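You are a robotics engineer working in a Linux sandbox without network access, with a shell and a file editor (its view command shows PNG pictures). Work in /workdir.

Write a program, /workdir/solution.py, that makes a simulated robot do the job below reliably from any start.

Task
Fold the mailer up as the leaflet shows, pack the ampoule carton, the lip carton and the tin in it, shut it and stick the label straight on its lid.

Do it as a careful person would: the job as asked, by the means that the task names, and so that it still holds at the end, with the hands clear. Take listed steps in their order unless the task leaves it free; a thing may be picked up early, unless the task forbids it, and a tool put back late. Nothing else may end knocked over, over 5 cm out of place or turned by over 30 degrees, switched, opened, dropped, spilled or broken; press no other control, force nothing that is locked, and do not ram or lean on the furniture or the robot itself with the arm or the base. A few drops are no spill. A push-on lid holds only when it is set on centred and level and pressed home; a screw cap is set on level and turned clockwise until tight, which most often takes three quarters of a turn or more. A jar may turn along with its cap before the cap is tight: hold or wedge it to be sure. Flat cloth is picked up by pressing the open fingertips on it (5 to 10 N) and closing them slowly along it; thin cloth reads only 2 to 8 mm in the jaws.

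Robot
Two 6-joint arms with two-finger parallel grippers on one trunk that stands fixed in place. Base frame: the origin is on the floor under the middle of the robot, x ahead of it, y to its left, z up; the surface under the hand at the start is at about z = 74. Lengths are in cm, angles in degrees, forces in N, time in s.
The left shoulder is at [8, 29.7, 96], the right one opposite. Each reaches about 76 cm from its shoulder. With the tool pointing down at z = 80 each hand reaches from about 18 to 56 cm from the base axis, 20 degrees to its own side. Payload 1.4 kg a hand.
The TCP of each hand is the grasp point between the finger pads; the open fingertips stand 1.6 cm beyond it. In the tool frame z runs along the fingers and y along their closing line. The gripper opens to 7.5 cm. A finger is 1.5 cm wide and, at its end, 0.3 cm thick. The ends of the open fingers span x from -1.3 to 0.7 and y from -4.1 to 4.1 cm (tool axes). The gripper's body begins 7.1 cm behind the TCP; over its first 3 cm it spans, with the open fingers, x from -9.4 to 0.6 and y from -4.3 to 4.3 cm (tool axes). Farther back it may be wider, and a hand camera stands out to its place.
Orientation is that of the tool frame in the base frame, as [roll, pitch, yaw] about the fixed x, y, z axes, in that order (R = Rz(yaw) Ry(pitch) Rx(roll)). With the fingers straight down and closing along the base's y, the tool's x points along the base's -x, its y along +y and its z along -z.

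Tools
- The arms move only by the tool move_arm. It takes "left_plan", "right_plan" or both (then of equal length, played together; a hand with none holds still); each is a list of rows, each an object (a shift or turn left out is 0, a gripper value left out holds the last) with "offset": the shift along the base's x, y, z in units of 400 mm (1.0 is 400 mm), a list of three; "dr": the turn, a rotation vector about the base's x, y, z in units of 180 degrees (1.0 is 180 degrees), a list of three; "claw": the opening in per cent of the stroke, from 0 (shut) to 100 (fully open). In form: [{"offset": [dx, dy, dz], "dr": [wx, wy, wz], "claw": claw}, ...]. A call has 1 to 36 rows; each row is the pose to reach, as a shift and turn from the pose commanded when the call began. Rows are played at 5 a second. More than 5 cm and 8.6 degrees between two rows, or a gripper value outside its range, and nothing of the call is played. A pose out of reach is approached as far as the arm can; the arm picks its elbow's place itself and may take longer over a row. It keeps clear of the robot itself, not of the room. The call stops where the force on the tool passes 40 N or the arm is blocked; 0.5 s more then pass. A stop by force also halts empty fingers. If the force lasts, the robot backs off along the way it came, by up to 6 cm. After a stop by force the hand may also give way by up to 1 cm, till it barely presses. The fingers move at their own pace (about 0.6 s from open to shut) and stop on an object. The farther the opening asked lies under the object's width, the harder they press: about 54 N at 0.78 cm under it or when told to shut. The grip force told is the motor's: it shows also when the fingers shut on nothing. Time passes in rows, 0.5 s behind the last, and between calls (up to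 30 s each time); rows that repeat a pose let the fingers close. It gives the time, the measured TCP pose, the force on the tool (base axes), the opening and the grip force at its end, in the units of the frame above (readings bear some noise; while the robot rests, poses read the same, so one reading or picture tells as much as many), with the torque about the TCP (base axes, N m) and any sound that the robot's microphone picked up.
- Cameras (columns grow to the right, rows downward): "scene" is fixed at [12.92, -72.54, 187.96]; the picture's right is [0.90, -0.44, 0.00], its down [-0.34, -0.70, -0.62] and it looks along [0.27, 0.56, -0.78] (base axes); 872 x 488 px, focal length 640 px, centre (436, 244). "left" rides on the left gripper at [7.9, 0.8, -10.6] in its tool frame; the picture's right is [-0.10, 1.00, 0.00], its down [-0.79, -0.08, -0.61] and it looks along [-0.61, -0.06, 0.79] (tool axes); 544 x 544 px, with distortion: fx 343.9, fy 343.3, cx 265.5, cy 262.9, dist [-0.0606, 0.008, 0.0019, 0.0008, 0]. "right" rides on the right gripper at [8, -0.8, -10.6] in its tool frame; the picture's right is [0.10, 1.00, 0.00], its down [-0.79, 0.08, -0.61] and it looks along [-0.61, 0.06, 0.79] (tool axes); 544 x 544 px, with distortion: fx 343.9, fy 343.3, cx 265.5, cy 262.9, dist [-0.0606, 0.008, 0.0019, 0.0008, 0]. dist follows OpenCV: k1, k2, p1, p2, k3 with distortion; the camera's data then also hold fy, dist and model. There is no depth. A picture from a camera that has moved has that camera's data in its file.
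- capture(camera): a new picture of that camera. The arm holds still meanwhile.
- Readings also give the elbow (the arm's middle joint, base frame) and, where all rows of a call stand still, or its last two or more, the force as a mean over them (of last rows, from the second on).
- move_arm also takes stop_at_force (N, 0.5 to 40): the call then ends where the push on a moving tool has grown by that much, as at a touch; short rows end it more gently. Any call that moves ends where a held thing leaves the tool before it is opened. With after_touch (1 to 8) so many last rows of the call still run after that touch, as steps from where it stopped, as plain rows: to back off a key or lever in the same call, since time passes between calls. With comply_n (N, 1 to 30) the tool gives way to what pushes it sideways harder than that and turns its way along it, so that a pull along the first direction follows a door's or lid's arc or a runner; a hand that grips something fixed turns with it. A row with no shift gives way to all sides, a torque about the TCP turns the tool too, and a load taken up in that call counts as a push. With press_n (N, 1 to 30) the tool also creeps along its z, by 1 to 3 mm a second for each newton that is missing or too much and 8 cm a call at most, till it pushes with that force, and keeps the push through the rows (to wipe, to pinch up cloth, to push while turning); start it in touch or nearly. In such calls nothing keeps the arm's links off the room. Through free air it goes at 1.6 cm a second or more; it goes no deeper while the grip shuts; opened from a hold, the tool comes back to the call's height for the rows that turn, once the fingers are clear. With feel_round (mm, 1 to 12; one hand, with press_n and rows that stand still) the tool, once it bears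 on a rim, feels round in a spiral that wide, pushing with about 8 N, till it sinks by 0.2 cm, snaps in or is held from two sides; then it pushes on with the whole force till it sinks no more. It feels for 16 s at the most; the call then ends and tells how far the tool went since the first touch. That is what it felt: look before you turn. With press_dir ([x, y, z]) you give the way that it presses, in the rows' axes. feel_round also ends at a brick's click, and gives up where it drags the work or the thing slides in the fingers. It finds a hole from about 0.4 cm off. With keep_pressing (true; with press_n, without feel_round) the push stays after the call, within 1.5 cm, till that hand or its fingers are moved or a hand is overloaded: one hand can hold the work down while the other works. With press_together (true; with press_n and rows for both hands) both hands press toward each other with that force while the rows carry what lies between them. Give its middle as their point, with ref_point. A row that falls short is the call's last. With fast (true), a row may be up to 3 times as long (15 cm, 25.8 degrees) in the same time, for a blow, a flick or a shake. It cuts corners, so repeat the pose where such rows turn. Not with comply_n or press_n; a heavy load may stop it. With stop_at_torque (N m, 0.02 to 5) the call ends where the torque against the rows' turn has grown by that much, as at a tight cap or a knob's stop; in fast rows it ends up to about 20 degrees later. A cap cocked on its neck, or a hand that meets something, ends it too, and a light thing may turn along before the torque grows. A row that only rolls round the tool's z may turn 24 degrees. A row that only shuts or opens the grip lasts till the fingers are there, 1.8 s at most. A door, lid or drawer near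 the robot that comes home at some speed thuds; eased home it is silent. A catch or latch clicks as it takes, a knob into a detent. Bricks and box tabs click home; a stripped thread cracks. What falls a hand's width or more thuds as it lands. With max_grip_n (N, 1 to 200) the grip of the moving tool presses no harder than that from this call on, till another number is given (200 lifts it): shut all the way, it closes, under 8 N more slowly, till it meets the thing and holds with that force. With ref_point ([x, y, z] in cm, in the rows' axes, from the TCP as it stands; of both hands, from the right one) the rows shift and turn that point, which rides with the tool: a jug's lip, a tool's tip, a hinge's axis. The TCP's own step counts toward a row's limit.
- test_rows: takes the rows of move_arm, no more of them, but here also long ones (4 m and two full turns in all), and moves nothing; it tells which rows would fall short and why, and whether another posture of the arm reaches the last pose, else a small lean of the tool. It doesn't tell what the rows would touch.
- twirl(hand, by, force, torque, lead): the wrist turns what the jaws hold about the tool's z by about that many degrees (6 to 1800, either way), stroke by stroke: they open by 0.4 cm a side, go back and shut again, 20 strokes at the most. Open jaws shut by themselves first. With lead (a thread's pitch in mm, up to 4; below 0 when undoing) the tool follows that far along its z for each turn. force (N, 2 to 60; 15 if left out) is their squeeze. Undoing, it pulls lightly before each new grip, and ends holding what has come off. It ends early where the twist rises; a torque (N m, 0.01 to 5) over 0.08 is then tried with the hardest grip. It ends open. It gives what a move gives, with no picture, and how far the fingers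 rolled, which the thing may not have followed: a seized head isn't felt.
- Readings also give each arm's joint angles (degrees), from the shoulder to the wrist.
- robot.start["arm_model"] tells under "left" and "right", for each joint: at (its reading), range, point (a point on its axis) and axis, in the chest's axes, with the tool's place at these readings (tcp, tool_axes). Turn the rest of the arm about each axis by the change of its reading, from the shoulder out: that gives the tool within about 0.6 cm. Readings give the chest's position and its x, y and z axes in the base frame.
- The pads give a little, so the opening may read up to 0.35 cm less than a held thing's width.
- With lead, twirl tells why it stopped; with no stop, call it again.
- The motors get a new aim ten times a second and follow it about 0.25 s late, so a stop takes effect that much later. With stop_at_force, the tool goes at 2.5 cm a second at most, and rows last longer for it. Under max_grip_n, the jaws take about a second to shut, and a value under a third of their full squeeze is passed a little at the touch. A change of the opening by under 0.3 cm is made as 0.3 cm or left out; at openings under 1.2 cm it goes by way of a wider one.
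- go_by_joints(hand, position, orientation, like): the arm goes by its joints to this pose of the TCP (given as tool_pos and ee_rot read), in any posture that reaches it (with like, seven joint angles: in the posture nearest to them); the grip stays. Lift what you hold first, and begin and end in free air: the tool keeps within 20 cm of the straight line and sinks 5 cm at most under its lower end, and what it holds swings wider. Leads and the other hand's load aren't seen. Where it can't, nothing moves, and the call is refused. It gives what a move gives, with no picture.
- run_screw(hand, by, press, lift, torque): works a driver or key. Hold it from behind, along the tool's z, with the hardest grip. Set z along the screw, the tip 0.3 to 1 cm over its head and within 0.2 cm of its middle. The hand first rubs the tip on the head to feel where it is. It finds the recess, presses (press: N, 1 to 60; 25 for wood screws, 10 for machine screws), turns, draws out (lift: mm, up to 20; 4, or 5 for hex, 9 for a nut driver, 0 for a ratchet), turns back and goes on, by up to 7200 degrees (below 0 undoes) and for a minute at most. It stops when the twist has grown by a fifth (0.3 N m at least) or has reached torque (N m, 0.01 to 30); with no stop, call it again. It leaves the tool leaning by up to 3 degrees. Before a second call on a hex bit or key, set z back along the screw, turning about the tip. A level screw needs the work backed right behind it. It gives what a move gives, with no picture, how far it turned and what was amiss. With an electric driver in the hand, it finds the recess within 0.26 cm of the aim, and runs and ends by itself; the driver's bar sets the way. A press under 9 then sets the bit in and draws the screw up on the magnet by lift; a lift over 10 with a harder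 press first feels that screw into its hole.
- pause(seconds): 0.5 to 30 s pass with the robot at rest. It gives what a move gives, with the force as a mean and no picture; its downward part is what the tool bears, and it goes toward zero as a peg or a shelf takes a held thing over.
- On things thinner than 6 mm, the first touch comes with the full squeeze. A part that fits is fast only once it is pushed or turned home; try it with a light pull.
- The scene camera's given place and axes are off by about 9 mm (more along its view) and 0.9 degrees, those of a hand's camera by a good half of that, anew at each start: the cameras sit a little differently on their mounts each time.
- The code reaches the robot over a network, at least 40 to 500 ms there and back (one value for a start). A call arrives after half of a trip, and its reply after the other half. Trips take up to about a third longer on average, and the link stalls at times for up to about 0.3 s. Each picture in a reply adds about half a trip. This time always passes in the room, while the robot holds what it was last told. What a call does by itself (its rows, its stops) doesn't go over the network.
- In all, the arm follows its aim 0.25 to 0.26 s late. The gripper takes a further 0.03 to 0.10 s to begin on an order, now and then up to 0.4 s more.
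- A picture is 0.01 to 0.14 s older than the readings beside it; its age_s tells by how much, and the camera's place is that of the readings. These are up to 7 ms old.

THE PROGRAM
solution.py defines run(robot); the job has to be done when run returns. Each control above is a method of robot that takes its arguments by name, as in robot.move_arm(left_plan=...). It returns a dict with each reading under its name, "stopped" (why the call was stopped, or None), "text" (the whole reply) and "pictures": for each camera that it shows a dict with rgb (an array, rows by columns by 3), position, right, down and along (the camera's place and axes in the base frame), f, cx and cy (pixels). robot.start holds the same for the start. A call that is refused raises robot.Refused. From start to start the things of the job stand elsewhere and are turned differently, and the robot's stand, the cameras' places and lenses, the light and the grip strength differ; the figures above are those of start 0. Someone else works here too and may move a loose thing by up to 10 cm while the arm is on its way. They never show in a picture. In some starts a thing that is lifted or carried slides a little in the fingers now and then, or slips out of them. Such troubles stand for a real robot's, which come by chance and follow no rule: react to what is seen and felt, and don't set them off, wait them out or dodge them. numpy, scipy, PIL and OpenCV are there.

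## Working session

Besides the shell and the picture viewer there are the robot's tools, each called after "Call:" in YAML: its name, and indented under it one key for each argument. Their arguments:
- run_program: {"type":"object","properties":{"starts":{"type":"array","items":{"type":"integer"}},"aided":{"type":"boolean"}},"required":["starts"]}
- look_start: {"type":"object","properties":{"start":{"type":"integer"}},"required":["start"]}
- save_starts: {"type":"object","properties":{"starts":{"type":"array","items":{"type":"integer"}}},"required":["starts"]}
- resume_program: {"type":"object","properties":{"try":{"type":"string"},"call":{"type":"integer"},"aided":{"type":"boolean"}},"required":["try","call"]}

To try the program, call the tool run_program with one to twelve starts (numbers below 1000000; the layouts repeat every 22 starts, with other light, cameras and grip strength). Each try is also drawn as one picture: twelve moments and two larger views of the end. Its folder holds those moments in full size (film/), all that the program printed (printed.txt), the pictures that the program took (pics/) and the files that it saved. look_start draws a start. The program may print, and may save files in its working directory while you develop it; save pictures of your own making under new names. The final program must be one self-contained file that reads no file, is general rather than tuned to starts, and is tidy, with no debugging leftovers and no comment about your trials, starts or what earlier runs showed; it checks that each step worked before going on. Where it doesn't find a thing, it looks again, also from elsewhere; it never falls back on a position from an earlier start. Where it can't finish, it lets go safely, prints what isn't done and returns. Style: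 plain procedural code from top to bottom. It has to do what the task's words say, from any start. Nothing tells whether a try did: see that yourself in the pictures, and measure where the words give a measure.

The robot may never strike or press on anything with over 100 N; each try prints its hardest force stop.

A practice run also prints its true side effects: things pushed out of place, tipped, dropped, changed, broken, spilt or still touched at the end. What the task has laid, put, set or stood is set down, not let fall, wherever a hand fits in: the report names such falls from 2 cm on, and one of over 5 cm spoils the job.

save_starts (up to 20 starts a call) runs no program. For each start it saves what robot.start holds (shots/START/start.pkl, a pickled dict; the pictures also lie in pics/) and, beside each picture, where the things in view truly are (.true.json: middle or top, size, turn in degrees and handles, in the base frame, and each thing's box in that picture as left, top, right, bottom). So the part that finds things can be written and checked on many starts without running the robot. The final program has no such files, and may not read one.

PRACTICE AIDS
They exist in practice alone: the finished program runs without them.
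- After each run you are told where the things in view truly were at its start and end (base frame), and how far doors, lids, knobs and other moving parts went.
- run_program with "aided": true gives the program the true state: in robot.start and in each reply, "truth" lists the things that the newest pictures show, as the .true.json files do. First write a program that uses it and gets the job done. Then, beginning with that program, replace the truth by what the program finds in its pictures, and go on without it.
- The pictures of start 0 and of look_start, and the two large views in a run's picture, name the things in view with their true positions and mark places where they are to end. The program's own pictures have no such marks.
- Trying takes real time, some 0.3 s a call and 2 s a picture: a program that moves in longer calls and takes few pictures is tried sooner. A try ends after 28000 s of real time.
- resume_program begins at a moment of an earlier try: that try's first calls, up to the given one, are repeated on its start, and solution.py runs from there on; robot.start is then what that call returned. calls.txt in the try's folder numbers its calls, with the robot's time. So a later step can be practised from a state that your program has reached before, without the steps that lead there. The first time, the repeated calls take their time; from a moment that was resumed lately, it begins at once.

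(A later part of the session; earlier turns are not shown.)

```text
truly, parts that move: mailer right front ear turns from 90 (shut) to 0 (open) degrees: -0 at the start, -75.3 to 172 on the way, 89.5 at the end; mailer front wall turns from 90 (shut) to 0 (open) degrees: 0 at the start, 0 to 160.7 on the way, 89.5 at the end; mailer right outer wall turns from 90 (shut) to 0 (open) degrees: -0 at the start, -0 to 90.4 on the way, 89.6 at the end; mailer right wall top turns from 90 (shut) to 0 (open) degrees: 0 at the start, -0.1 to 94.5 on the way, 91.3 at the end; mailer left front ear turns from 90 (shut) to 0 (open) degrees: -0 at the start, -75.3 to 172 on the way, 89.5 at the end; mailer right inner wall turns from 90 (shut) to 0 (open) degrees: 0 at the start, 0 to 109.9 on the way, 88.1 at the end; mailer right back ear turns from 90 (shut) to 0 (open) degrees: 0 at the start, 0 to 172 on the way, 89.5 at the end; mailer back wall turns from 90 (shut) to 0 (open) degrees: -0 at the start, -0.1 to 90.6 on the way, 90.4 at the end
Trying again, as the left wing did not fold over.
Trying again, as the left hand missed the side wall.
Trying again, as the left wing did not fold over.
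Stopped, as the left wing did not fold over. Not done: shutting the lid, sticking the label on.

start 127: the program ran to its end; ended at 1013 s after 595 calls; force stops 2, the hardest at 40 N; side effects: none; picture: runs/087_start127/film.png
truly, at the start (base frame, cm): mailer middle [39.3, -9.8, 74.1], turned -70.0 degrees; ampoule carton middle [55.5, 29.3, 75.2], turned -85.0 degrees; mailer inside top [39.7, -9.7, 74.3], turned -70.0 degrees; lip carton middle [37.5, 28.3, 75.2], turned -85.0 degrees; tin middle [44.8, 28.7, 75.2], turned -87.0 degrees; label middle [47.2, -43.5, 81.5], turned -115.0 degrees; mailer left inner wall middle [32.1, 10.1, 74.1], turned to 0.0 degrees (shut 90.0, open 0.0); mailer left wall top middle [33.3, 6.6, 74.1], turned to 0.0 degrees (shut 90.0, open 0.0); mailer front wall middle [30.8, -12.9, 74.1], turned to 0.0 degrees (shut 90.0, open 0.0); mailer right front ear middle [35.2, -24.6, 74.1], turned to -0.0 degrees (shut 90.0, open 0.0); mailer left outer wall middle [34.6, 3.1, 74.1], turned to -0.0 degrees (shut 90.0, open 0.0); mailer right outer wall middle [44.0, -22.7, 74.1], turned to -0.0 degrees (shut 90.0, open 0.0); mailer right wall top middle [45.3, -26.2, 74.1], turned to 0.0 degrees (shut 90.0, open 0.0); mailer left front ear middle [26.6, -1.1, 74.1], turned to -0.0 degrees (shut 90.0, open 0.0); mailer left back ear middle [43.4, 5.0, 74.1], turned to 0.0 degrees (shut 90.0, open 0.0); mailer back wall middle [47.8, -6.7, 74.1], turned to -0.0 degrees (shut 90.0, open 0.0)
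truly, at the end (base frame, cm): mailer middle [38.5, -3.9, 74.1], turned -79.0 degrees; ampoule carton middle [37.3, -3.6, 75.1], turned -165.0 degrees; mailer inside top [38.9, -3.8, 74.3], turned -79.0 degrees; lip carton middle [36.5, -3.3, 76.7], turned 108.0 degrees; tin middle [36.4, -3.4, 78.3], turned 16.0 degrees; label middle [47.2, -43.5, 81.5], turned -115.0 degrees; mailer right lid wing middle [43.3, -11.8, 86.4], turned to 103.2 degrees (shut 90.0, open 0.0); mailer right wall top middle [40.4, -13.7, 81.0], turned to 90.1 degrees (shut 90.0, open 0.0); mailer right front ear middle [37.3, -14.3, 77.4], turned to 89.5 degrees (shut 90.0, open 0.0); mailer left lid wing middle [41.7, 8.7, 86.4], turned to 1.5 degrees (shut 90.0, open 0.0); mailer right outer wall middle [40.5, -14.1, 77.6], turned to 89.6 degrees (shut 90.0, open 0.0); mailer right inner wall middle [40.4, -13.4, 77.6], turned to 89.3 degrees (shut 90.0, open 0.0); mailer tuck flap middle [41.3, -3.4, 93.2], turned to 66.0 degrees (shut 90.0, open 0.0); mailer left wall top middle [36.6, 5.9, 81.0], turned to 88.3 degrees (shut 90.0, open 0.0); goods tray middle [48.0, 28.9, 74.6], turned -87.0 degrees; mailer left outer wall middle [36.5, 6.3, 77.6], turned to 89.6 degrees (shut 90.0, open 0.0)
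truly, parts that move: mailer left inner wall turns from 90 (shut) to 0 (open) degrees: 0 at the start, 0 to 111.4 on the way, 91.1 at the end; mailer left wall top turns from 90 (shut) to 0 (open) degrees: 0 at the start, -0.1 to 94.2 on the way, 88.3 at the end; mailer front wall turns from 90 (shut) to 0 (open) degrees: 0 at the start, 0 to 161.1 on the way, 89 at the end; mailer right front ear turns from 90 (shut) to 0 (open) degrees: -0 at the start, -76.8 to 172 on the way, 89.5 at the end; mailer left outer wall turns from 90 (shut) to 0 (open) degrees: -0 at the start, -0 to 90.4 on the way, 89.6 at the end; mailer right outer wall turns from 90 (shut) to 0 (open) degrees: -0 at the start, -0 to 90.4 on the way, 89.6 at the end; mailer right wall top turns from 90 (shut) to 0 (open) degrees: 0 at the start, -0.1 to 94.2 on the way, 90.1 at the end; mailer left front ear turns from 90 (shut) to 0 (open) degrees: -0 at the start, -76.8 to 172 on the way, 89.5 at the end
Trying again, as the left hand missed the tin.
Trying again, as the left wing did not fold over.
Trying again, as the left hand missed the side wall.
Trying again, as the left wing did not fold over.
Stopped, as the left wing did not fold over. Not done: shutting the lid, sticking the label on.

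start 128: the program ran to its end; ended at 1075 s after 593 calls; force stops 1, the hardest at 40 N; side effects: none; picture: runs/087_start128/film.png
truly, at the start (base frame, cm): mailer middle [38.3, 7.3, 74.1], turned -58.0 degrees; ampoule carton middle [36.5, 38.7, 75.2], turned 100.0 degrees; mailer inside top [38.6, 7.5, 74.3], turned -58.0 degrees; lip carton middle [54.3, 41.3, 75.2], turned 100.0 degrees; tin middle [47.1, 40.2, 75.2], turned 98.0 degrees; label middle [47.0, -36.0, 81.5], turned -71.0 degrees; label feeder middle [51.0, -34.6, 77.7], turned -71.0 degrees; goods tray middle [43.9, 39.8, 74.6], turned 98.0 degrees; mailer right front ear middle [37.4, -8.1, 74.1], turned to -0.0 degrees (shut 90.0, open 0.0); mailer left inner wall middle [27.0, 25.2, 74.1], turned to 0.0 degrees (shut 90.0, open 0.0); mailer right inner wall middle [49.5, -10.6, 74.1], turned to 0.0 degrees (shut 90.0, open 0.0); mailer left wall top middle [29.0, 22.1, 74.1], turned to 0.0 degrees (shut 90.0, open 0.0); mailer right wall top middle [47.6, -7.5, 74.1], turned to 0.0 degrees (shut 90.0, open 0.0); mailer right outer wall middle [45.6, -4.4, 74.1], turned to -0.0 degrees (shut 90.0, open 0.0); mailer left outer wall middle [31.0, 18.9, 74.1], turned to -0.0 degrees (shut 90.0, open 0.0); mailer left back ear middle [39.2, 22.6, 74.1], turned to 0.0 degrees (shut 90.0, open 0.0)
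truly, at the end (base frame, cm): mailer middle [36.7, -0.1, 74.1], turned -78.0 degrees; ampoule carton middle [36.2, 1.0, 75.1], turned 11.0 degrees; mailer inside top [37.1, 0.0, 74.3], turned -78.0 degrees; lip carton middle [35.3, 1.7, 76.7], turned -78.0 degrees; tin middle [36.0, 1.5, 78.3], turned -174.0 degrees; label middle [47.0, -36.0, 81.5], turned -71.0 degrees; mailer left lid wing middle [39.8, 12.5, 86.4], turned to 1.2 degrees (shut 90.0, open 0.0); mailer right lid wing middle [41.6, -7.9, 86.4], turned to 102.7 degrees (shut 90.0, open 0.0); mailer left wall top middle [34.7, 9.7, 81.0], turned to 89.3 degrees (shut 90.0, open 0.0); mailer right wall top middle [38.8, -9.9, 81.0], turned to 89.8 degrees (shut 90.0, open 0.0); mailer right front ear middle [35.7, -10.5, 77.4], turned to 89.5 degrees (shut 90.0, open 0.0); mailer left outer wall middle [34.7, 10.1, 77.6], turned to 89.6 degrees (shut 90.0, open 0.0); mailer right outer wall middle [38.8, -10.2, 77.6], turned to 89.6 degrees (shut 90.0, open 0.0); mailer left inner wall middle [34.8, 9.4, 77.6], turned to 90.1 degrees (shut 90.0, open 0.0); mailer right inner wall middle [38.7, -9.5, 77.6], turned to 89.6 degrees (shut 90.0, open 0.0); goods tray middle [43.8, 39.8, 74.6], turned 98.0 degrees
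truly, parts that move: mailer right front ear turns from 90 (shut) to 0 (open) degrees: -0 at the start, -76.5 to 172 on the way, 89.5 at the end; mailer left inner wall turns from 90 (shut) to 0 (open) degrees: 0 at the start, 0 to 111 on the way, 90.1 at the end; mailer right inner wall turns from 90 (shut) to 0 (open) degrees: 0 at the start, -0.1 to 108 on the way, 89.6 at the end; mailer left wall top turns from 90 (shut) to 0 (open) degrees: 0 at the start, 0 to 94.2 on the way, 89.3 at the end; mailer right wall top turns from 90 (shut) to 0 (open) degrees: 0 at the start, -0.1 to 94.2 on the way, 89.8 at the end; mailer right outer wall turns from 90 (shut) to 0 (open) degrees: -0 at the start, -0 to 90.4 on the way, 89.6 at the end; mailer left outer wall turns from 90 (shut) to 0 (open) degrees: -0 at the start, -0 to 90.4 on the way, 89.6 at the end; mailer left back ear turns from 90 (shut) to 0 (open) degrees: 0 at the start, 0 to 172 on the way, 89.5 at the end
Trying again, as a hand was stopped on its way.
Trying again, as the left wing did not fold over.
Trying again, as the left wing did not fold over.
Trying again, as the left hand missed the side wall.
Stopped, as the left wing did not fold over. Not done: shutting the lid, sticking the label on.

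start 129: the program ran to its end; ended at 1332 s after 706 calls; force stops 3, the hardest at 40 N; side effects: none; picture: runs/087_start129/film.png
truly, at the start (base frame, cm): mailer middle [38.8, 5.8, 74.1], turned -109.0 degrees; ampoule carton middle [53.5, 42.0, 75.2], turned -68.0 degrees; mailer inside top [39.2, 5.7, 74.3], turned -109.0 degrees; lip carton middle [36.5, 35.9, 75.2], turned -68.0 degrees; tin middle [43.4, 38.4, 75.2], turned -70.0 degrees; label middle [46.3, -35.6, 81.5], turned -87.0 degrees; label feeder middle [50.6, -35.4, 77.7], turned -87.0 degrees; mailer right inner wall middle [32.0, -14.2, 74.1], turned to 0.0 degrees (shut 90.0, open 0.0); mailer right wall top middle [33.2, -10.8, 74.1], turned to 0.0 degrees (shut 90.0, open 0.0); goods tray middle [46.4, 39.5, 74.6], turned -70.0 degrees; mailer right outer wall middle [34.4, -7.2, 74.1], turned to -0.0 degrees (shut 90.0, open 0.0); mailer right back ear middle [43.2, -8.9, 74.1], turned to 0.0 degrees (shut 90.0, open 0.0); mailer right lid wing middle [52.0, -11.1, 74.1], turned to 0.0 degrees (shut 90.0, open 0.0)
truly, at the end (base frame, cm): mailer middle [37.9, -1.3, 74.1], turned -76.0 degrees; ampoule carton middle [38.4, -1.0, 75.1], turned -163.0 degrees; mailer inside top [38.3, -1.2, 74.3], turned -76.0 degrees; lip carton middle [37.9, -0.5, 76.7], turned -72.0 degrees; tin middle [38.4, -0.5, 78.3], turned -64.0 degrees; label middle [46.3, -35.6, 81.5], turned -87.0 degrees; mailer left lid wing middle [40.5, 11.4, 86.4], turned to 1.2 degrees (shut 90.0, open 0.0); mailer right lid wing middle [42.9, -8.9, 86.4], turned to 103.2 degrees (shut 90.0, open 0.0); mailer right wall top middle [40.3, -11.0, 81.0], turned to 89.5 degrees (shut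 90.0, open 0.0); mailer left wall top middle [35.6, 8.5, 80.9], turned to 92.6 degrees (shut 90.0, open 0.0); mailer right front ear middle [37.2, -11.7, 77.4], turned to 89.5 degrees (shut 90.0, open 0.0); mailer left outer wall middle [35.5, 8.8, 77.6], turned to 89.6 degrees (shut 90.0, open 0.0); mailer right outer wall middle [40.3, -11.3, 77.6], turned to 89.6 degrees (shut 90.0, open 0.0); mailer right inner wall middle [40.2, -10.6, 77.6], turned to 89.9 degrees (shut 90.0, open 0.0); mailer left inner wall middle [35.7, 8.1, 77.6], turned to 86.8 degrees (shut 90.0, open 0.0); label feeder middle [50.6, -35.4, 77.7], turned -87.0 degrees
truly, parts that move: mailer right inner wall turns from 90 (shut) to 0 (open) degrees: 0 at the start, -0.5 to 109.9 on the way, 89.9 at the end; mailer right wall top turns from 90 (shut) to 0 (open) degrees: 0 at the start, -0.6 to 94.2 on the way, 89.5 at the end; mailer right outer wall turns from 90 (shut) to 0 (open) degrees: -0 at the start, -0 to 90.4 on the way, 89.6 at the end; mailer right back ear turns from 90 (shut) to 0 (open) degrees: 0 at the start, 0 to 172 on the way, 89.5 at the end; mailer right lid wing turns from 90 (shut) to 0 (open) degrees: 0 at the start, 0 to 172 on the way, 103.2 at the end; mailer left front ear turns from 90 (shut) to 0 (open) degrees: -0 at the start, -76.6 to 172 on the way, 89.5 at the end; mailer left inner wall turns from 90 (shut) to 0 (open) degrees: 0 at the start, -0.5 to 94.2 on the way, 86.8 at the end; mailer left wall top turns from 90 (shut) to 0 (open) degrees: 0 at the start, -0.6 to 94.9 on the way, 92.6 at the end
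Trying again, as the right inner wall did not come off the table.
Trying again, as a hand was stopped on its way.
Trying again, as the left wing did not fold over.
Trying again, as the left wing did not fold over.
Trying again, as the right hand finds no posture for its work.
Stopped, as the left wing did not fold over. Not done: shutting the lid, sticking the label on.

start 130: the program ran to its end; ended at 1233 s after 644 calls; force stops 2, the hardest at 40 N; side effects: none; picture: runs/087_start130/film.png
truly, at the start (base frame, cm): mailer middle [47.5, 1.1, 74.1], turned 9.0 degrees; ampoule carton middle [54.5, 43.5, 75.2], turned -88.0 degrees; mailer inside top [47.5, 1.5, 74.3], turned 9.0 degrees; lip carton middle [36.5, 43.5, 75.2], turned -88.0 degrees; tin middle [43.8, 43.5, 75.2], turned -90.0 degrees; label middle [45.9, -29.1, 81.5], turned -95.0 degrees; mailer tuck flap middle [43.3, 27.2, 74.1], turned to -0.0 degrees (shut 90.0, open 0.0); mailer left lid wing middle [33.1, 17.0, 74.1], turned to 0.0 degrees (shut 90.0, open 0.0); mailer lid middle [44.7, 18.8, 74.1], turned to -0.0 degrees (shut 90.0, open 0.0); goods tray middle [47.0, 43.5, 74.6], turned -90.0 degrees; label feeder middle [50.2, -29.4, 77.7], turned -95.0 degrees; mailer left back ear middle [33.8, 7.9, 74.1], turned to 0.0 degrees (shut 90.0, open 0.0); mailer back wall middle [46.1, 10.1, 74.1], turned to -0.0 degrees (shut 90.0, open 0.0); mailer right lid wing middle [56.3, 20.7, 74.1], turned to 0.0 degrees (shut 90.0, open 0.0); mailer left front ear middle [36.6, -9.7, 74.1], turned to -0.0 degrees (shut 90.0, open 0.0); mailer left outer wall middle [34.0, -1.1, 74.1], turned to -0.0 degrees (shut 90.0, open 0.0)
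truly, at the end (base frame, cm): mailer middle [37.2, 1.8, 74.1], turned -77.0 degrees; ampoule carton middle [37.4, 2.2, 75.1], turned -168.0 degrees; mailer inside top [37.5, 1.9, 74.3], turned -77.0 degrees; lip carton middle [37.2, 1.8, 76.7], turned 103.0 degrees; tin middle [39.1, 2.8, 78.3], turned -133.0 degrees; label middle [45.9, -29.1, 81.5], turned -95.0 degrees; mailer left lid wing middle [40.1, 14.5, 86.4], turned to 1.2 degrees (shut 90.0, open 0.0); mailer left wall top middle [35.0, 11.6, 81.0], turned to 87.0 degrees (shut 90.0, open 0.0); mailer left outer wall middle [34.9, 11.9, 77.6], turned to 89.6 degrees (shut 90.0, open 0.0); mailer left inner wall middle [35.1, 11.2, 77.6], turned to 92.4 degrees (shut 90.0, open 0.0); mailer right wall top middle [39.3, -8.0, 80.9], turned to 92.0 degrees (shut 90.0, open 0.0); mailer right lid wing middle [42.1, -5.9, 86.4], turned to 102.9 degrees (shut 90.0, open 0.0); mailer tuck flap middle [40.3, 2.5, 93.8], turned to 52.7 degrees (shut 90.0, open 0.0); mailer right front ear middle [36.2, -8.7, 77.4], turned to 89.5 degrees (shut 90.0, open 0.0); label feeder middle [50.2, -29.4, 77.7], turned -95.0 degrees; mailer right outer wall middle [39.4, -8.3, 77.6], turned to 89.6 degrees (shut 90.0, open 0.0)
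truly, parts that move: mailer tuck flap turns from 90 (shut) to 0 (open) degrees: -0 at the start, -0 to 128.9 on the way, 52.7 at the end; mailer left lid wing turns from 90 (shut) to 0 (open) degrees: 0 at the start, -0.1 to 10 on the way, 1.2 at the end; mailer lid turns from 90 (shut) to 0 (open) degrees: -0 at the start, -3.6 to 3.8 on the way, -0.3 at the end; mailer left back ear turns from 90 (shut) to 0 (open) degrees: 0 at the start, 0 to 172 on the way, 89.5 at the end; mailer back wall turns from 90 (shut) to 0 (open) degrees: -0 at the start, -0.1 to 90.7 on the way, 90.3 at the end; mailer right lid wing turns from 90 (shut) to 0 (open) degrees: 0 at the start, 0 to 172 on the way, 102.9 at the end; mailer left front ear turns from 90 (shut) to 0 (open) degrees: -0 at the start, -76.7 to 172 on the way, 89.5 at the end; mailer left outer wall turns from 90 (shut) to 0 (open) degrees: -0 at the start, -1.1 to 90.4 on the way, 89.6 at the end
Trying again, as the left wing did not fold over.
Trying again, as the left hand missed the side wall.
Trying again, as the left wing did not fold over.
Stopped, as the left wing did not fold over. Not done: shutting the lid, sticking the label on.

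start 131: the program ran to its end; ended at 1197 s after 654 calls; force stops 0; side effects: none; picture: runs/087_start131/film.png
truly, at the start (base frame, cm): mailer middle [47.3, 1.8, 74.1], turned -95.0 degrees; ampoule carton middle [64.5, 38.5, 75.2], turned -88.0 degrees; mailer inside top [47.7, 1.8, 74.3], turned -95.0 degrees; lip carton middle [46.5, 38.5, 75.2], turned -88.0 degrees; tin middle [53.8, 38.5, 75.2], turned -90.0 degrees; label middle [56.9, -31.7, 81.5], turned -93.0 degrees; mailer right front ear middle [37.4, -10.0, 74.1], turned to -0.0 degrees (shut 90.0, open 0.0); mailer front wall middle [38.3, 2.5, 74.1], turned to 0.0 degrees (shut 90.0, open 0.0); mailer right outer wall middle [46.2, -11.9, 74.1], turned to -0.0 degrees (shut 90.0, open 0.0); mailer right wall top middle [45.9, -15.6, 74.1], turned to 0.0 degrees (shut 90.0, open 0.0); mailer right inner wall middle [45.6, -19.3, 74.1], turned to 0.0 degrees (shut 90.0, open 0.0); mailer left front ear middle [39.5, 15.0, 74.1], turned to -0.0 degrees (shut 90.0, open 0.0); mailer right back ear middle [55.2, -11.4, 74.1], turned to 0.0 degrees (shut 90.0, open 0.0); mailer back wall middle [56.4, 1.0, 74.1], turned to -0.0 degrees (shut 90.0, open 0.0); mailer left outer wall middle [48.4, 15.5, 74.1], turned to -0.0 degrees (shut 90.0, open 0.0); mailer left wall top middle [48.7, 19.2, 74.1], turned to 0.0 degrees (shut 90.0, open 0.0)
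truly, at the end (base frame, cm): mailer middle [41.0, 2.2, 74.1], turned -72.0 degrees; ampoule carton middle [40.4, 1.8, 75.1], turned -156.0 degrees; mailer inside top [41.4, 2.3, 74.3], turned -72.0 degrees; lip carton middle [39.9, 2.2, 76.7], turned 116.0 degrees; tin middle [38.9, 2.2, 78.3], turned -120.0 degrees; label middle [56.9, -31.7, 81.5], turned -93.0 degrees; mailer left lid wing middle [42.6, 15.0, 86.4], turned to 1.2 degrees (shut 90.0, open 0.0); mailer left wall top middle [37.9, 11.7, 81.0], turned to 88.8 degrees (shut 90.0, open 0.0); mailer left outer wall middle [37.8, 12.0, 77.6], turned to 89.6 degrees (shut 90.0, open 0.0); mailer left inner wall middle [38.0, 11.3, 77.6], turned to 90.6 degrees (shut 90.0, open 0.0); mailer tuck flap middle [43.6, 3.0, 93.1], turned to 67.0 degrees (shut 90.0, open 0.0); mailer right wall top middle [44.1, -7.4, 81.0], turned to 89.3 degrees (shut 90.0, open 0.0); mailer right front ear middle [41.1, -8.3, 77.4], turned to 89.5 degrees (shut 90.0, open 0.0); mailer lid middle [46.3, 3.9, 86.4], turned to -0.1 degrees (shut 90.0, open 0.0); mailer right lid wing middle [46.7, -5.0, 86.4], turned to 103.6 degrees (shut 90.0, open 0.0); mailer right outer wall middle [44.2, -7.7, 77.6], turned to 89.6 degrees (shut 90.0, open 0.0)
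truly, parts that move: mailer right front ear turns from 90 (shut) to 0 (open) degrees: -0 at the start, -76.2 to 172 on the way, 89.5 at the end; mailer front wall turns from 90 (shut) to 0 (open) degrees: 0 at the start, -0.1 to 160.9 on the way, 89 at the end; mailer right outer wall turns from 90 (shut) to 0 (open) degrees: -0 at the start, -0 to 90.4 on the way, 89.6 at the end; mailer right wall top turns from 90 (shut) to 0 (open) degrees: 0 at the start, 0 to 94.1 on the way, 89.3 at the end; mailer right inner wall turns from 90 (shut) to 0 (open) degrees: 0 at the start, 0 to 106.1 on the way, 90.1 at the end; mailer left front ear turns from 90 (shut) to 0 (open) degrees: -0 at the start, -76.2 to 172 on the way, 89.5 at the end; mailer right back ear turns from 90 (shut) to 0 (open) degrees: 0 at the start, 0 to 172 on the way, 89.5 at the end; mailer back wall turns from 90 (shut) to 0 (open) degrees: -0 at the start, -2.5 to 90.4 on the way, 90.3 at the end
Trying again, as the left wing did not fold over.
Trying again, as the left wing did not fold over.
Trying again, as the left wing did not fold over.
Stopped, as the left wing did not fold over. Not done: shutting the lid, sticking the label on.

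start 132: the program ran to its end; ended at 997 s after 597 calls; force stops 2, the hardest at 40 N; side effects: none; picture: runs/087_start132/film.png
truly, at the start (base frame, cm): mailer middle [41.0, 0.2, 74.1], turned -74.0 degrees; ampoule carton middle [59.5, 38.5, 75.2], turned -88.0 degrees; mailer inside top [41.4, 0.3, 74.3], turned -74.0 degrees; lip carton middle [41.5, 38.5, 75.2], turned -88.0 degrees; tin middle [48.8, 38.5, 75.2], turned -90.0 degrees; label middle [50.7, -33.2, 81.5], turned -111.0 degrees; mailer front wall middle [32.3, -2.3, 74.1], turned to 0.0 degrees (shut 90.0, open 0.0); mailer right front ear middle [35.9, -14.3, 74.1], turned to -0.0 degrees (shut 90.0, open 0.0); mailer right outer wall middle [44.8, -13.1, 74.1], turned to -0.0 degrees (shut 90.0, open 0.0); mailer right wall top middle [45.8, -16.6, 74.1], turned to 0.0 degrees (shut 90.0, open 0.0); mailer left front ear middle [29.0, 9.7, 74.1], turned to -0.0 degrees (shut 90.0, open 0.0); mailer right inner wall middle [46.9, -20.2, 74.1], turned to 0.0 degrees (shut 90.0, open 0.0); mailer back wall middle [49.7, 2.7, 74.1], turned to -0.0 degrees (shut 90.0, open 0.0); mailer right back ear middle [53.0, -9.4, 74.1], turned to 0.0 degrees (shut 90.0, open 0.0); mailer left outer wall middle [37.2, 13.4, 74.1], turned to -0.0 degrees (shut 90.0, open 0.0); mailer left wall top middle [36.1, 17.0, 74.1], turned to 0.0 degrees (shut 90.0, open 0.0)
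truly, at the end (base frame, cm): mailer middle [38.8, -0.4, 74.1], turned -72.0 degrees; ampoule carton middle [39.1, 0.9, 75.1], turned -160.0 degrees; mailer inside top [39.2, -0.2, 74.3], turned -72.0 degrees; lip carton middle [38.6, 1.4, 76.7], turned 111.0 degrees; tin middle [38.8, 0.9, 78.3], turned -118.0 degrees; label middle [50.7, -33.2, 81.5], turned -111.0 degrees; mailer left lid wing middle [40.3, 12.5, 86.4], turned to 1.4 degrees (shut 90.0, open 0.0); mailer left wall top middle [35.6, 9.2, 81.0], turned to 88.1 degrees (shut 90.0, open 0.0); mailer right wall top middle [41.9, -9.9, 80.9], turned to 90.6 degrees (shut 90.0, open 0.0); mailer right lid wing middle [44.4, -7.6, 86.4], turned to 102.3 degrees (shut 90.0, open 0.0); mailer right front ear middle [38.9, -10.9, 77.4], turned to 89.5 degrees (shut 90.0, open 0.0); mailer left outer wall middle [35.5, 9.5, 77.6], turned to 89.6 degrees (shut 90.0, open 0.0); mailer left inner wall middle [35.7, 8.8, 77.6], turned to 91.3 degrees (shut 90.0, open 0.0); mailer right outer wall middle [42.0, -10.2, 77.6], turned to 89.6 degrees (shut 90.0, open 0.0); mailer right inner wall middle [41.8, -9.5, 77.6], turned to 88.8 degrees (shut 90.0, open 0.0); mailer tuck flap middle [41.2, 0.5, 92.8], turned to 71.6 degrees (shut 90.0, open 0.0)
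truly, parts that move: mailer front wall turns from 90 (shut) to 0 (open) degrees: 0 at the start, 0 to 160.8 on the way, 89.1 at the end; mailer right front ear turns from 90 (shut) to 0 (open) degrees: -0 at the start, -75.8 to 172 on the way, 89.5 at the end; mailer right outer wall turns from 90 (shut) to 0 (open) degrees: -0 at the start, -0.8 to 90.4 on the way, 89.6 at the end; mailer right wall top turns from 90 (shut) to 0 (open) degrees: 0 at the start, 0 to 94.1 on the way, 90.6 at the end; mailer left front ear turns from 90 (shut) to 0 (open) degrees: -0 at the start, -75.8 to 172 on the way, 89.5 at the end; mailer right inner wall turns from 90 (shut) to 0 (open) degrees: 0 at the start, 0 to 105.9 on the way, 88.8 at the end; mailer back wall turns from 90 (shut) to 0 (open) degrees: -0 at the start, -0.1 to 90.6 on the way, 90.5 at the end; mailer right back ear turns from 90 (shut) to 0 (open) degrees: 0 at the start, 0 to 172 on the way, 89.5 at the end
Trying again, as the left wing did not fold over.
Trying again, as the left hand missed the side wall.
Trying again, as the left wing did not fold over.
Stopped, as the left wing did not fold over. Not done: shutting the lid, sticking the label on.

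start 133: the program ran to its end; ended at 152 s after 86 calls; force stops 0; side effects: none; picture: runs/087_start133/film.png
truly, at the start (base frame, cm): mailer middle [40.7, -3.7, 74.1], turned -99.0 degrees; ampoule carton middle [54.5, 28.5, 75.2], turned -88.0 degrees; mailer inside top [41.1, -3.8, 74.3], turned -99.0 degrees; lip carton middle [36.5, 28.5, 75.2], turned -88.0 degrees; tin middle [43.8, 28.5, 75.2], turned -90.0 degrees; label middle [47.0, -42.6, 81.5], turned -90.0 degrees; mailer left front ear middle [33.8, 10.0, 74.1], turned to -0.0 degrees (shut 90.0, open 0.0); mailer left inner wall middle [43.9, 17.2, 74.1], turned to 0.0 degrees (shut 90.0, open 0.0); mailer left wall top middle [43.4, 13.6, 74.1], turned to 0.0 degrees (shut 90.0, open 0.0); mailer left outer wall middle [42.8, 9.9, 74.1], turned to -0.0 degrees (shut 90.0, open 0.0); goods tray middle [47.0, 28.5, 74.6], turned -90.0 degrees; mailer left back ear middle [51.4, 7.3, 74.1], turned to 0.0 degrees (shut 90.0, open 0.0); mailer front wall middle [31.8, -2.4, 74.1], turned to 0.0 degrees (shut 90.0, open 0.0); label feeder middle [51.3, -42.6, 77.7], turned -90.0 degrees; mailer right inner wall middle [37.5, -24.7, 74.1], turned to 0.0 degrees (shut 90.0, open 0.0); mailer right wall top middle [38.1, -21.0, 74.1], turned to 0.0 degrees (shut 90.0, open 0.0)
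truly, at the end (base frame, cm): mailer middle [40.7, -3.7, 74.1], turned -99.0 degrees; ampoule carton middle [54.5, 28.5, 75.2], turned -88.0 degrees; mailer inside top [41.1, -3.8, 74.3], turned -99.0 degrees; lip carton middle [36.5, 28.5, 75.2], turned -88.0 degrees; tin middle [43.8, 28.5, 75.2], turned -90.0 degrees; label middle [47.0, -42.6, 81.5], turned -90.0 degrees; mailer right inner wall middle [37.5, -24.7, 74.1], turned to 0.0 degrees (shut 90.0, open 0.0); mailer right wall top middle [38.1, -21.0, 74.1], turned to 0.0 degrees (shut 90.0, open 0.0); mailer right front ear middle [30.0, -14.8, 74.1], turned to -0.0 degrees (shut 90.0, open 0.0); mailer right outer wall middle [38.7, -17.3, 74.1], turned to -0.0 degrees (shut 90.0, open 0.0); goods tray middle [47.0, 28.5, 74.6], turned -90.0 degrees; mailer left inner wall middle [43.9, 17.2, 74.1], turned to 0.0 degrees (shut 90.0, open 0.0); mailer left front ear middle [33.8, 10.0, 74.1], turned to -0.0 degrees (shut 90.0, open 0.0); mailer left wall top middle [43.4, 13.6, 74.1], turned to 0.0 degrees (shut 90.0, open 0.0); mailer right back ear middle [47.6, -17.4, 74.1], turned to 0.0 degrees (shut 90.0, open 0.0); mailer left outer wall middle [42.8, 9.9, 74.1], turned to -0.0 degrees (shut 90.0, open 0.0)
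truly, parts that move: mailer left front ear turns from 90 (shut) to 0 (open) degrees: -0 at the start, -0 to -0 on the way, -0 at the end; mailer left inner wall turns from 90 (shut) to 0 (open) degrees: 0 at the start, 0 to 0 on the way, 0 at the end; mailer left wall top turns from 90 (shut) to 0 (open) degrees: 0 at the start, 0 to 0 on the way, 0 at the end; mailer left outer wall turns from 90 (shut) to 0 (open) degrees: -0 at the start, -0 to -0 on the way, -0 at the end; mailer left back ear turns from 90 (shut) to 0 (open) degrees: 0 at the start, 0 to 0 on the way, 0 at the end; mailer front wall turns from 90 (shut) to 0 (open) degrees: 0 at the start, 0 to 0 on the way, 0 at the end; mailer right inner wall turns from 90 (shut) to 0 (open) degrees: 0 at the start, 0 to 0 on the way, 0 at the end; mailer right wall top turns from 90 (shut) to 0 (open) degrees: 0 at the start, 0 to 0 on the way, 0 at the end
Trying again, as the label is not to be seen.
Trying again, as the label is not to be seen.
Trying again, as the label is not to be seen.
Stopped, as the label is not to be seen. Not done: folding the mailer, packing, shutting the lid, sticking the label on.

start 134: the program ran to its end; ended at 1231 s after 696 calls; force stops 2, the hardest at 40 N; side effects: none; picture: runs/087_start134/film.png
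truly, at the start (base frame, cm): mailer middle [33.9, -6.2, 74.1], turned -92.0 degrees; ampoule carton middle [49.5, 28.5, 75.2], turned -88.0 degrees; mailer inside top [34.3, -6.2, 74.3], turned -92.0 degrees; lip carton middle [31.5, 28.5, 75.2], turned -88.0 degrees; tin middle [38.8, 28.5, 75.2], turned -90.0 degrees; label middle [41.7, -43.3, 81.5], turned -69.0 degrees; mailer front wall middle [24.9, -5.8, 74.1], turned to 0.0 degrees (shut 90.0, open 0.0); mailer back wall middle [43.0, -6.5, 74.1], turned to -0.0 degrees (shut 90.0, open 0.0); mailer right outer wall middle [33.5, -19.9, 74.1], turned to -0.0 degrees (shut 90.0, open 0.0); mailer right front ear middle [24.6, -18.3, 74.1], turned to -0.0 degrees (shut 90.0, open 0.0); mailer right back ear middle [42.4, -19.0, 74.1], turned to 0.0 degrees (shut 90.0, open 0.0); mailer right wall top middle [33.3, -23.6, 74.1], turned to 0.0 degrees (shut 90.0, open 0.0); mailer left outer wall middle [34.4, 7.6, 74.1], turned to -0.0 degrees (shut 90.0, open 0.0); mailer left front ear middle [25.5, 6.7, 74.1], turned to -0.0 degrees (shut 90.0, open 0.0); mailer right inner wall middle [33.2, -27.3, 74.1], turned to 0.0 degrees (shut 90.0, open 0.0); mailer left back ear middle [43.3, 6.0, 74.1], turned to 0.0 degrees (shut 90.0, open 0.0)
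truly, at the end (base frame, cm): mailer middle [39.6, -1.0, 74.1], turned -78.0 degrees; ampoule carton middle [37.5, -0.1, 75.1], turned -164.0 degrees; mailer inside top [40.0, -0.9, 74.3], turned -78.0 degrees; lip carton middle [37.0, 0.1, 76.7], turned -73.0 degrees; tin middle [37.0, -0.3, 78.3], turned -143.0 degrees; label middle [41.7, -43.3, 81.5], turned -69.0 degrees; mailer left lid wing middle [42.6, 11.6, 86.4], turned to 1.2 degrees (shut 90.0, open 0.0); goods tray middle [42.1, 28.5, 74.6], turned -90.0 degrees; mailer left wall top middle [37.5, 8.8, 81.0], turned to 87.9 degrees (shut 90.0, open 0.0); mailer right wall top middle [41.6, -10.8, 81.0], turned to 88.2 degrees (shut 90.0, open 0.0); mailer right lid wing middle [44.4, -8.8, 86.4], turned to 103.6 degrees (shut 90.0, open 0.0); mailer right front ear middle [38.5, -11.4, 77.4], turned to 89.5 degrees (shut 90.0, open 0.0); mailer left outer wall middle [37.5, 9.1, 77.6], turned to 89.6 degrees (shut 90.0, open 0.0); mailer right outer wall middle [41.7, -11.1, 77.6], turned to 89.6 degrees (shut 90.0, open 0.0); mailer right inner wall middle [41.5, -10.4, 77.6], turned to 91.2 degrees (shut 90.0, open 0.0); label feeder middle [45.7, -41.8, 77.7], turned -69.0 degrees
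truly, parts that move: mailer front wall turns from 90 (shut) to 0 (open) degrees: 0 at the start, 0 to 160.8 on the way, 89.5 at the end; mailer back wall turns from 90 (shut) to 0 (open) degrees: -0 at the start, -0.1 to 90.5 on the way, 90.2 at the end; mailer right outer wall turns from 90 (shut) to 0 (open) degrees: -0 at the start, -0 to 90.4 on the way, 89.6 at the end; mailer right front ear turns from 90 (shut) to 0 (open) degrees: -0 at the start, -75.9 to 172 on the way, 89.5 at the end; mailer right back ear turns from 90 (shut) to 0 (open) degrees: 0 at the start, 0 to 172 on the way, 89.5 at the end; mailer right wall top turns from 90 (shut) to 0 (open) degrees: 0 at the start, 0 to 94.7 on the way, 88.2 at the end; mailer left outer wall turns from 90 (shut) to 0 (open) degrees: -0 at the start, -0 to 90.4 on the way, 89.6 at the end; mailer left front ear turns from 90 (shut) to 0 (open) degrees: -0 at the start, -75.9 to 172 on the way, 89.5 at the end
Trying again, as the left wing did not fold over.
Trying again, as the left wing did not fold over.
Trying again, as the left wing did not fold over.
Stopped, as the left wing did not fold over. Not done: shutting the lid, sticking the label on.

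start 135: the program ran to its end; ended at 1070 s after 655 calls; force stops 1, the hardest at 40 N; side effects: none; picture: runs/087_start135/film.png
truly, at the start (base frame, cm): mailer middle [33.4, -3.6, 74.1], turned -97.0 degrees; ampoule carton middle [31.8, 30.9, 75.2], turned 92.0 degrees; mailer inside top [33.8, -3.7, 74.3], turned -97.0 degrees; lip carton middle [49.8, 31.0, 75.2], turned 92.0 degrees; tin middle [42.5, 31.0, 75.2], turned 90.0 degrees; label middle [41.6, -39.6, 81.5], turned -84.0 degrees; mailer front wall middle [24.5, -2.5, 74.1], turned to 0.0 degrees (shut 90.0, open 0.0); mailer right front ear middle [23.0, -14.9, 74.1], turned to -0.0 degrees (shut 90.0, open 0.0); mailer right outer wall middle [31.7, -17.3, 74.1], turned to -0.0 degrees (shut 90.0, open 0.0); mailer left front ear middle [26.2, 9.9, 74.1], turned to -0.0 degrees (shut 90.0, open 0.0); mailer back wall middle [42.4, -4.8, 74.1], turned to -0.0 degrees (shut 90.0, open 0.0); mailer left outer wall middle [35.2, 10.0, 74.1], turned to -0.0 degrees (shut 90.0, open 0.0); mailer right wall top middle [31.2, -21.0, 74.1], turned to 0.0 degrees (shut 90.0, open 0.0); mailer right back ear middle [40.7, -17.2, 74.1], turned to 0.0 degrees (shut 90.0, open 0.0); mailer left wall top middle [35.6, 13.7, 74.1], turned to 0.0 degrees (shut 90.0, open 0.0); mailer right inner wall middle [30.7, -24.6, 74.1], turned to 0.0 degrees (shut 90.0, open 0.0)
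truly, at the end (base frame, cm): mailer middle [38.7, -1.5, 74.1], turned -75.0 degrees; ampoule carton middle [39.2, -0.2, 75.1], turned 28.0 degrees; mailer inside top [39.1, -1.4, 74.3], turned -75.0 degrees; lip carton middle [38.6, 0.1, 76.7], turned -60.0 degrees; tin middle [38.7, 0.5, 78.3], turned 74.0 degrees; label middle [41.6, -39.6, 81.5], turned -84.0 degrees; mailer left lid wing middle [41.0, 11.2, 86.4], turned to 1.3 degrees (shut 90.0, open 0.0); goods tray middle [39.4, 30.9, 74.6], turned 90.0 degrees; mailer right wall top middle [41.3, -11.2, 81.0], turned to 89.7 degrees (shut 90.0, open 0.0); mailer right lid wing middle [43.9, -9.0, 86.4], turned to 103.3 degrees (shut 90.0, open 0.0); mailer left wall top middle [36.1, 8.2, 80.9], turned to 90.8 degrees (shut 90.0, open 0.0); mailer right front ear middle [38.2, -12.0, 77.4], turned to 89.5 degrees (shut 90.0, open 0.0); mailer right outer wall middle [41.4, -11.5, 77.6], turned to 89.6 degrees (shut 90.0, open 0.0); mailer right inner wall middle [41.2, -10.8, 77.6], turned to 89.7 degrees (shut 90.0, open 0.0); mailer left outer wall middle [36.0, 8.5, 77.6], turned to 89.6 degrees (shut 90.0, open 0.0); label feeder middle [45.9, -39.2, 77.7], turned -84.0 degrees
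truly, parts that move: mailer front wall turns from 90 (shut) to 0 (open) degrees: 0 at the start, 0 to 161.1 on the way, 89 at the end; mailer right front ear turns from 90 (shut) to 0 (open) degrees: -0 at the start, -77.1 to 172 on the way, 89.5 at the end; mailer right outer wall turns from 90 (shut) to 0 (open) degrees: -0 at the start, -0 to 90.4 on the way, 89.6 at the end; mailer left front ear turns from 90 (shut) to 0 (open) degrees: -0 at the start, -77.1 to 172 on the way, 89.5 at the end; mailer back wall turns from 90 (shut) to 0 (open) degrees: -0 at the start, -0.1 to 90.5 on the way, 90.5 at the end; mailer left outer wall turns from 90 (shut) to 0 (open) degrees: -0 at the start, -0 to 90.4 on the way, 89.6 at the end; mailer right wall top turns from 90 (shut) to 0 (open) degrees: 0 at the start, 0 to 94.3 on the way, 89.7 at the end; mailer right back ear turns from 90 (shut) to 0 (open) degrees: 0 at the start, 0 to 172 on the way, 89.5 at the end
Trying again, as the left wing did not fold over.
Trying again, as the left wing did not fold over.
Trying again, as the left wing did not fold over.
Stopped, as the left wing did not fold over. Not done: shutting the lid, sticking the label on.
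```

```bash
cd /workdir && diff -r old/src_ctx20b src; cat src/55_lid.py
```

```text
diff -r old/src_ctx20b/40_fold.py src/40_fold.py
344c344
<     """The nearer hand works beside the wall's notch, and the other holds the floor down near its own end."""
---
>     """The nearer hand works beside the wall's notch. The other holds the floor down, short of the slots at its end."""
353,354c353,354
<     hold_down(OTHER[hand], [(side - u, 3.0) for side in (5, 4, 3) if 7 < side - u < 9.5],
<               path + joined(front_wall_fold_ways(hand, **chosen)),
---
>     path += joined(front_wall_fold_ways(hand, **chosen))
>     hold_down(OTHER[hand], [(min(5 - u, 8.0), v) for v in (3, 3.6, 4.2)], path,
diff -r old/src_ctx20b/44_ears.py src/44_ears.py
42c42,43
<         parts.leave = [way(150, room=0.3, radius=depth + 0.5), way(130, radius=depth + 0.8),
---
>         eased = at(hand, hinge - depth * runs - 0.15 * toward, R, 1.1, finger=-toward)
>         parts.leave = [eased, way(150, room=0.3, radius=depth + 0.5), way(130, radius=depth + 0.8),
diff -r old/src_ctx20b/55_lid.py src/55_lid.py
62c62
<     if pressed and not 0.36 < reading(hand).gap < 1.2:
---
>     if pressed and not 0.31 < reading(hand).gap < 1.2:
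68c68,71
<     """The right hand keeps hold of its wing, so as to steady the lid. Gives back the waypoints that let it go."""
---
>     """Gives back the waypoints on which the right hand lets go of its wing.
> 
>     Until then it steadies the lid by that wing, with the fingers a little apart, as a crease deepens while it is held.
>     """
76,77c79,81
<     leave = fold_lid_flap('right', 'right wing', 0.4)
<     S.folds['right wing'] = 172
---
>     leave = fold_lid_flap('right', 'right wing', 1.2)
>     stroke('right', leave[:1], settle=3)
>     S.folds['right wing'] = 158
115c119
<         S.folds['right wing'] = 98
---
>         S.folds['right wing'] = 94


# ---------------------------------------------------------------- the lid

LID = TUCK_V - LID_V
LID_PARTS = ['lid', 'tuck flap', 'left wing', 'right wing']


def lid_lean():
    """By how many degrees the lid leans forward from upright."""
    return S.folds['back wall'] + S.folds['lid'] - 90


def on_lid(hand, angle, place, R, gap=0.0, down=0.0, finger=None):
    """A waypoint that is given for the upright lid, from its hinge, and has turned forward with it by this angle."""
    turn = about(X, angle)
    return at(hand, lid_hinge() + turn @ place, turn @ R, gap, (0, 0, -down), finger)


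def lid_hinge():
    return np.array([0, FLOOR_V + WALL * cos_sin(np.clip(S.folds['back wall'], 86, 91))[0], WALL + CARD / 2])


def hold_lid(hand, avoid):
    """Takes the standing lid from the side, across its flat wing, and sets it upright."""
    def make(lean, s):
        R = tool(lean, spin=90)
        return [on_lid(hand, angle, (7.6, 0, s) - back * R[:, 2], R, gap)
                for angle, back, gap in ((lid_lean(), 9.5, 4.5), (lid_lean(), 0, 4.5), (0, 0, 0))]
    cloud = obstacles(without=['lid', hand + ' wing'], sweeps=[{'tuck flap': angle} for angle in (65, 95, 125)])
    chosen = choose(hand, make, cloud, swept(OTHER[hand], avoid), lean=(62, 66, 58), s=(4.6, 5.2))
    arrive({hand: make(**chosen)[0], OTHER[hand]: avoid[0]})
    look(hand)
    ways = make(**chosen)
    stroke(hand, ways[:2], cm=2.5)
    pinch(hand, 'lid')
    stroke(hand, ways[2:])
    S.folds['lid'] -= lid_lean()


def lid_flap_ways(hand, name, lean, along, end=128):
    """The tuck flap is creased only so far that it still springs against the front wall, which keeps the lid shut."""
    if name == 'tuck flap':
        return pinch_fold_ways(hand, lid_hinge() + (along, 0, LID), Z, -Y, tool(lean, spin=90), 5.1, S.folds[name], end)
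    return pinch_fold_ways(hand, lid_hinge() + (WING_U + 0.2, 0, along), X, -Y, tool(lean, spin=90),
                           3.7, S.folds[name], depth=2)


def plan_lid_flap(hand, name):
    leans, places = ((52, 60, 45), (1, 3)) if name == 'tuck flap' else ((60, 64, 57), (4.6, 5.2))
    return choose(hand, lambda **choice: joined(lid_flap_ways(hand, name, **choice)),
                  obstacles(without=[name, 'lid', hand + ' wing']), None, lean=leans, along=places)


def fold_lid_flap(hand, name, pressed=0.0, **options):
    """Gives back the waypoints that let the flap go."""
    chosen = plan_lid_flap(hand, name)
    travel(hand, lid_flap_ways(hand, name, **chosen).enter[0])
    look(hand)
    ways = lid_flap_ways(hand, name, **chosen, **options)
    pinch_fold(hand, ways, pressed)
    if pressed and not 0.31 < reading(hand).gap < 1.2:
        raise Failed(f'the {name} did not fold over')
    return ways.leave


def fold_lid_flaps():
    """Gives back the waypoints on which the right hand lets go of its wing.

    Until then it steadies the lid by that wing, with the fingers a little apart, as a crease deepens while it is held.
    """
    hold_lid('left', joined(lid_flap_ways('right', 'tuck flap', **plan_lid_flap('right', 'tuck flap'))))
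    for end in (128, 134, 140):
        if S.folds['tuck flap'] < 54:
            stroke('right', fold_lid_flap('right', 'tuck flap', end=end))
            look('right', {'tuck flap': (62, 0, 30)})
    if S.folds['tuck flap'] < 48:
        raise Failed('the tuck flap did not take its crease')
    leave = fold_lid_flap('right', 'right wing', 1.2)
    stroke('right', leave[:1], settle=3)
    S.folds['right wing'] = 158
    grip('left', 3.5)
    stroke('left', [shifted(S.aim['left'], -9.5 * S.aim['left'].R[:, 2])], cm=2.5, settle=0)
    stroke('left', fold_lid_flap('left', 'left wing', 1.2), max_grip_n=200)
    look('left', {'left wing': (95,)})
    return leave


def shutting_ways(hand, lean, u):
    """The open fingers sit over the lid's front corner and carry it down; one then presses the lid home."""
    def astride(angle, deep, force=0.0, behind=0.0):
        R = about(X, -min(angle + 8, 28)) @ tool(np.interp(angle, (0, 30), (lean, 20)), spin=90)
        gap = 3.9 / abs(R[1, 1])
        down = deep + gap * abs(R[2, 1]) - 0.5 * abs(R[2, 0])
        return on_lid(hand, angle, (u, CARD / 2 + behind, LID - down), R, gap + 0.3 * behind, force, Y)

    def on_top(angle, force, up=0.0):
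        R = about(X, -7 - angle) @ tool(20, spin=90)
        return on_lid(hand, angle, (u, CARD / 2 + 0.2 + up, 7.4), R, 4.4, force, Y)
    first = np.clip(lid_lean(), 0, 52)
    return SimpleNamespace(
        over=[astride(first, -5, 0, 1.3), astride(first, -2, 0, 1.3), astride(first, -0.5, 3, 1.3)],
        enter=[astride(first, 0.7, 6, 0.7), astride(first, 1.7, 7)],
        carry=[astride(angle, np.interp(angle, (58, 68), (1.8, 1)), np.interp(angle, (15, 35), (6, 3.5)))
               for angle in (5, 15, 25, 35, 45, 52, 58, 63, 68) if angle > first],
        press=[on_top(70, 7), on_top(76, 8), on_top(83, 8), on_top(90, 10), on_top(90, 16)],
        leave=[on_top(90, 6), on_top(90, 0), on_top(90, 0, 1.5), on_top(90, 0, 8)])


def shut_lid(leave):
    chosen = choose('left', lambda **choice: joined(shutting_ways('left', **choice)),
                    obstacles(without=[*LID_PARTS, 'front wall']), None, lean=(35, 25, 45), u=(2, 4))
    travel('left', shutting_ways('left', **chosen).over[0])
    look('left')
    ways = shutting_ways('left', **chosen)
    stroke('left', ways.over + ways.enter, cm=0.8)
    if leave:
        stroke('right', leave, max_grip_n=200)
        S.folds['right wing'] = 94
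    S.unsure = ['lid']
    stroke('left', ways.carry + ways.press, cm=0.8, degrees=4, settle=4)
    stroke('left', ways.leave)
    S.folds.update({'lid': 91, 'tuck flap': 90, 'left wing': 93})
    look('left', {'lid': (91, 70, 45)})


def shut_next():
    """Folds the lid's flaps if they need it, and shuts the lid. Tells whether that was still to do."""
    if lid_lean() > 78:
        return False
    flaps_folded = S.folds['tuck flap'] > 42 and min(S.folds['left wing'], S.folds['right wing']) > 72
    make_room(unfit_for_lid)
    S.unsure = LID_PARTS if lid_lean() < 45 else ['lid']
    shut_lid([] if flaps_folded else fold_lid_flaps())
    return True
```

```bash
cd /workdir && grep -n -E '^==|PRINT|BAD|sight|label' runs/087_start133/log.txt | head -60; ls runs/087_start133/pics | head -50
```

```text
10:   label False None [ 47.  -42.6 -90. ]
18:   fit l BAD sh 0.30 st 0.52 n463 cam 0.1 0.2 M 40.4 -3.4 -99 (d -0.3 0.3 0.3)
20:   label False None [ 47.  -42.6 -90. ]
21:PRINT Trying again, as the label is not to be seen.
33:   label False None [ 47.  -42.6 -90. ]
40:   fit l BAD sh 0.31 st 0.49 n473 cam 0.1 0.2 M 40.4 -3.5 -99 (d -0.3 0.2 0.3)
43:   label False None [ 47.  -42.6 -90. ]
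44:PRINT Trying again, as the label is not to be seen.
56:   label False None [ 47.  -42.6 -90. ]
64:   fit l BAD sh 0.32 st 0.46 n478 cam 0.0 0.1 M 40.4 -3.4 -99 (d -0.3 0.3 0.4)
66:   label False None [ 47.  -42.6 -90. ]
67:PRINT Trying again, as the label is not to be seen.
79:   label False None [ 47.  -42.6 -90. ]
86:   fit l BAD sh 0.31 st 0.45 n515 cam 0.0 0.1 M 40.4 -3.6 -99 (d -0.3 0.1 0.4)
89:   label False None [ 47.  -42.6 -90. ]
90:PRINT Stopped, as the label is not to be seen. Not done: folding the mailer, packing, shutting the lid, sticking the label on.
93:END 152.0 40.7,-3.7,-99 t0  {'ampoule carton': ([54.5, 28.5, 75.2], -88.0), 'lip carton': ([36.5, 28.5, 75.2], -88.0), 'tin': ([43.8, 28.5, 75.2], -90.0), 'label': ([47.0, -42.6, 81.5], -90.0)}
000_left.json
000_left.png
000_right.json
000_right.png
000_scene.json
000_scene.png
003_left.json
003_left.png
004_right.json
004_right.png
008_left.json
008_left.png
009_right.json
009_right.png
013_left.json
013_left.png
014_right.json
014_right.png
018_left.json
018_left.png
019_right.json
019_right.png
023_left.json
023_left.png
024_right.json
024_right.png
029_left.json
029_left.png
030_right.json
030_right.png
034_left.json
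034_left.png
035_right.json
035_right.png
039_left.json
039_left.png
040_right.json
040_right.png
044_left.json
044_left.png
045_right.json
045_right.png
049_left.json
049_left.png
050_right.json
050_right.png
055_left.json
055_left.png
056_right.json
056_right.png
```

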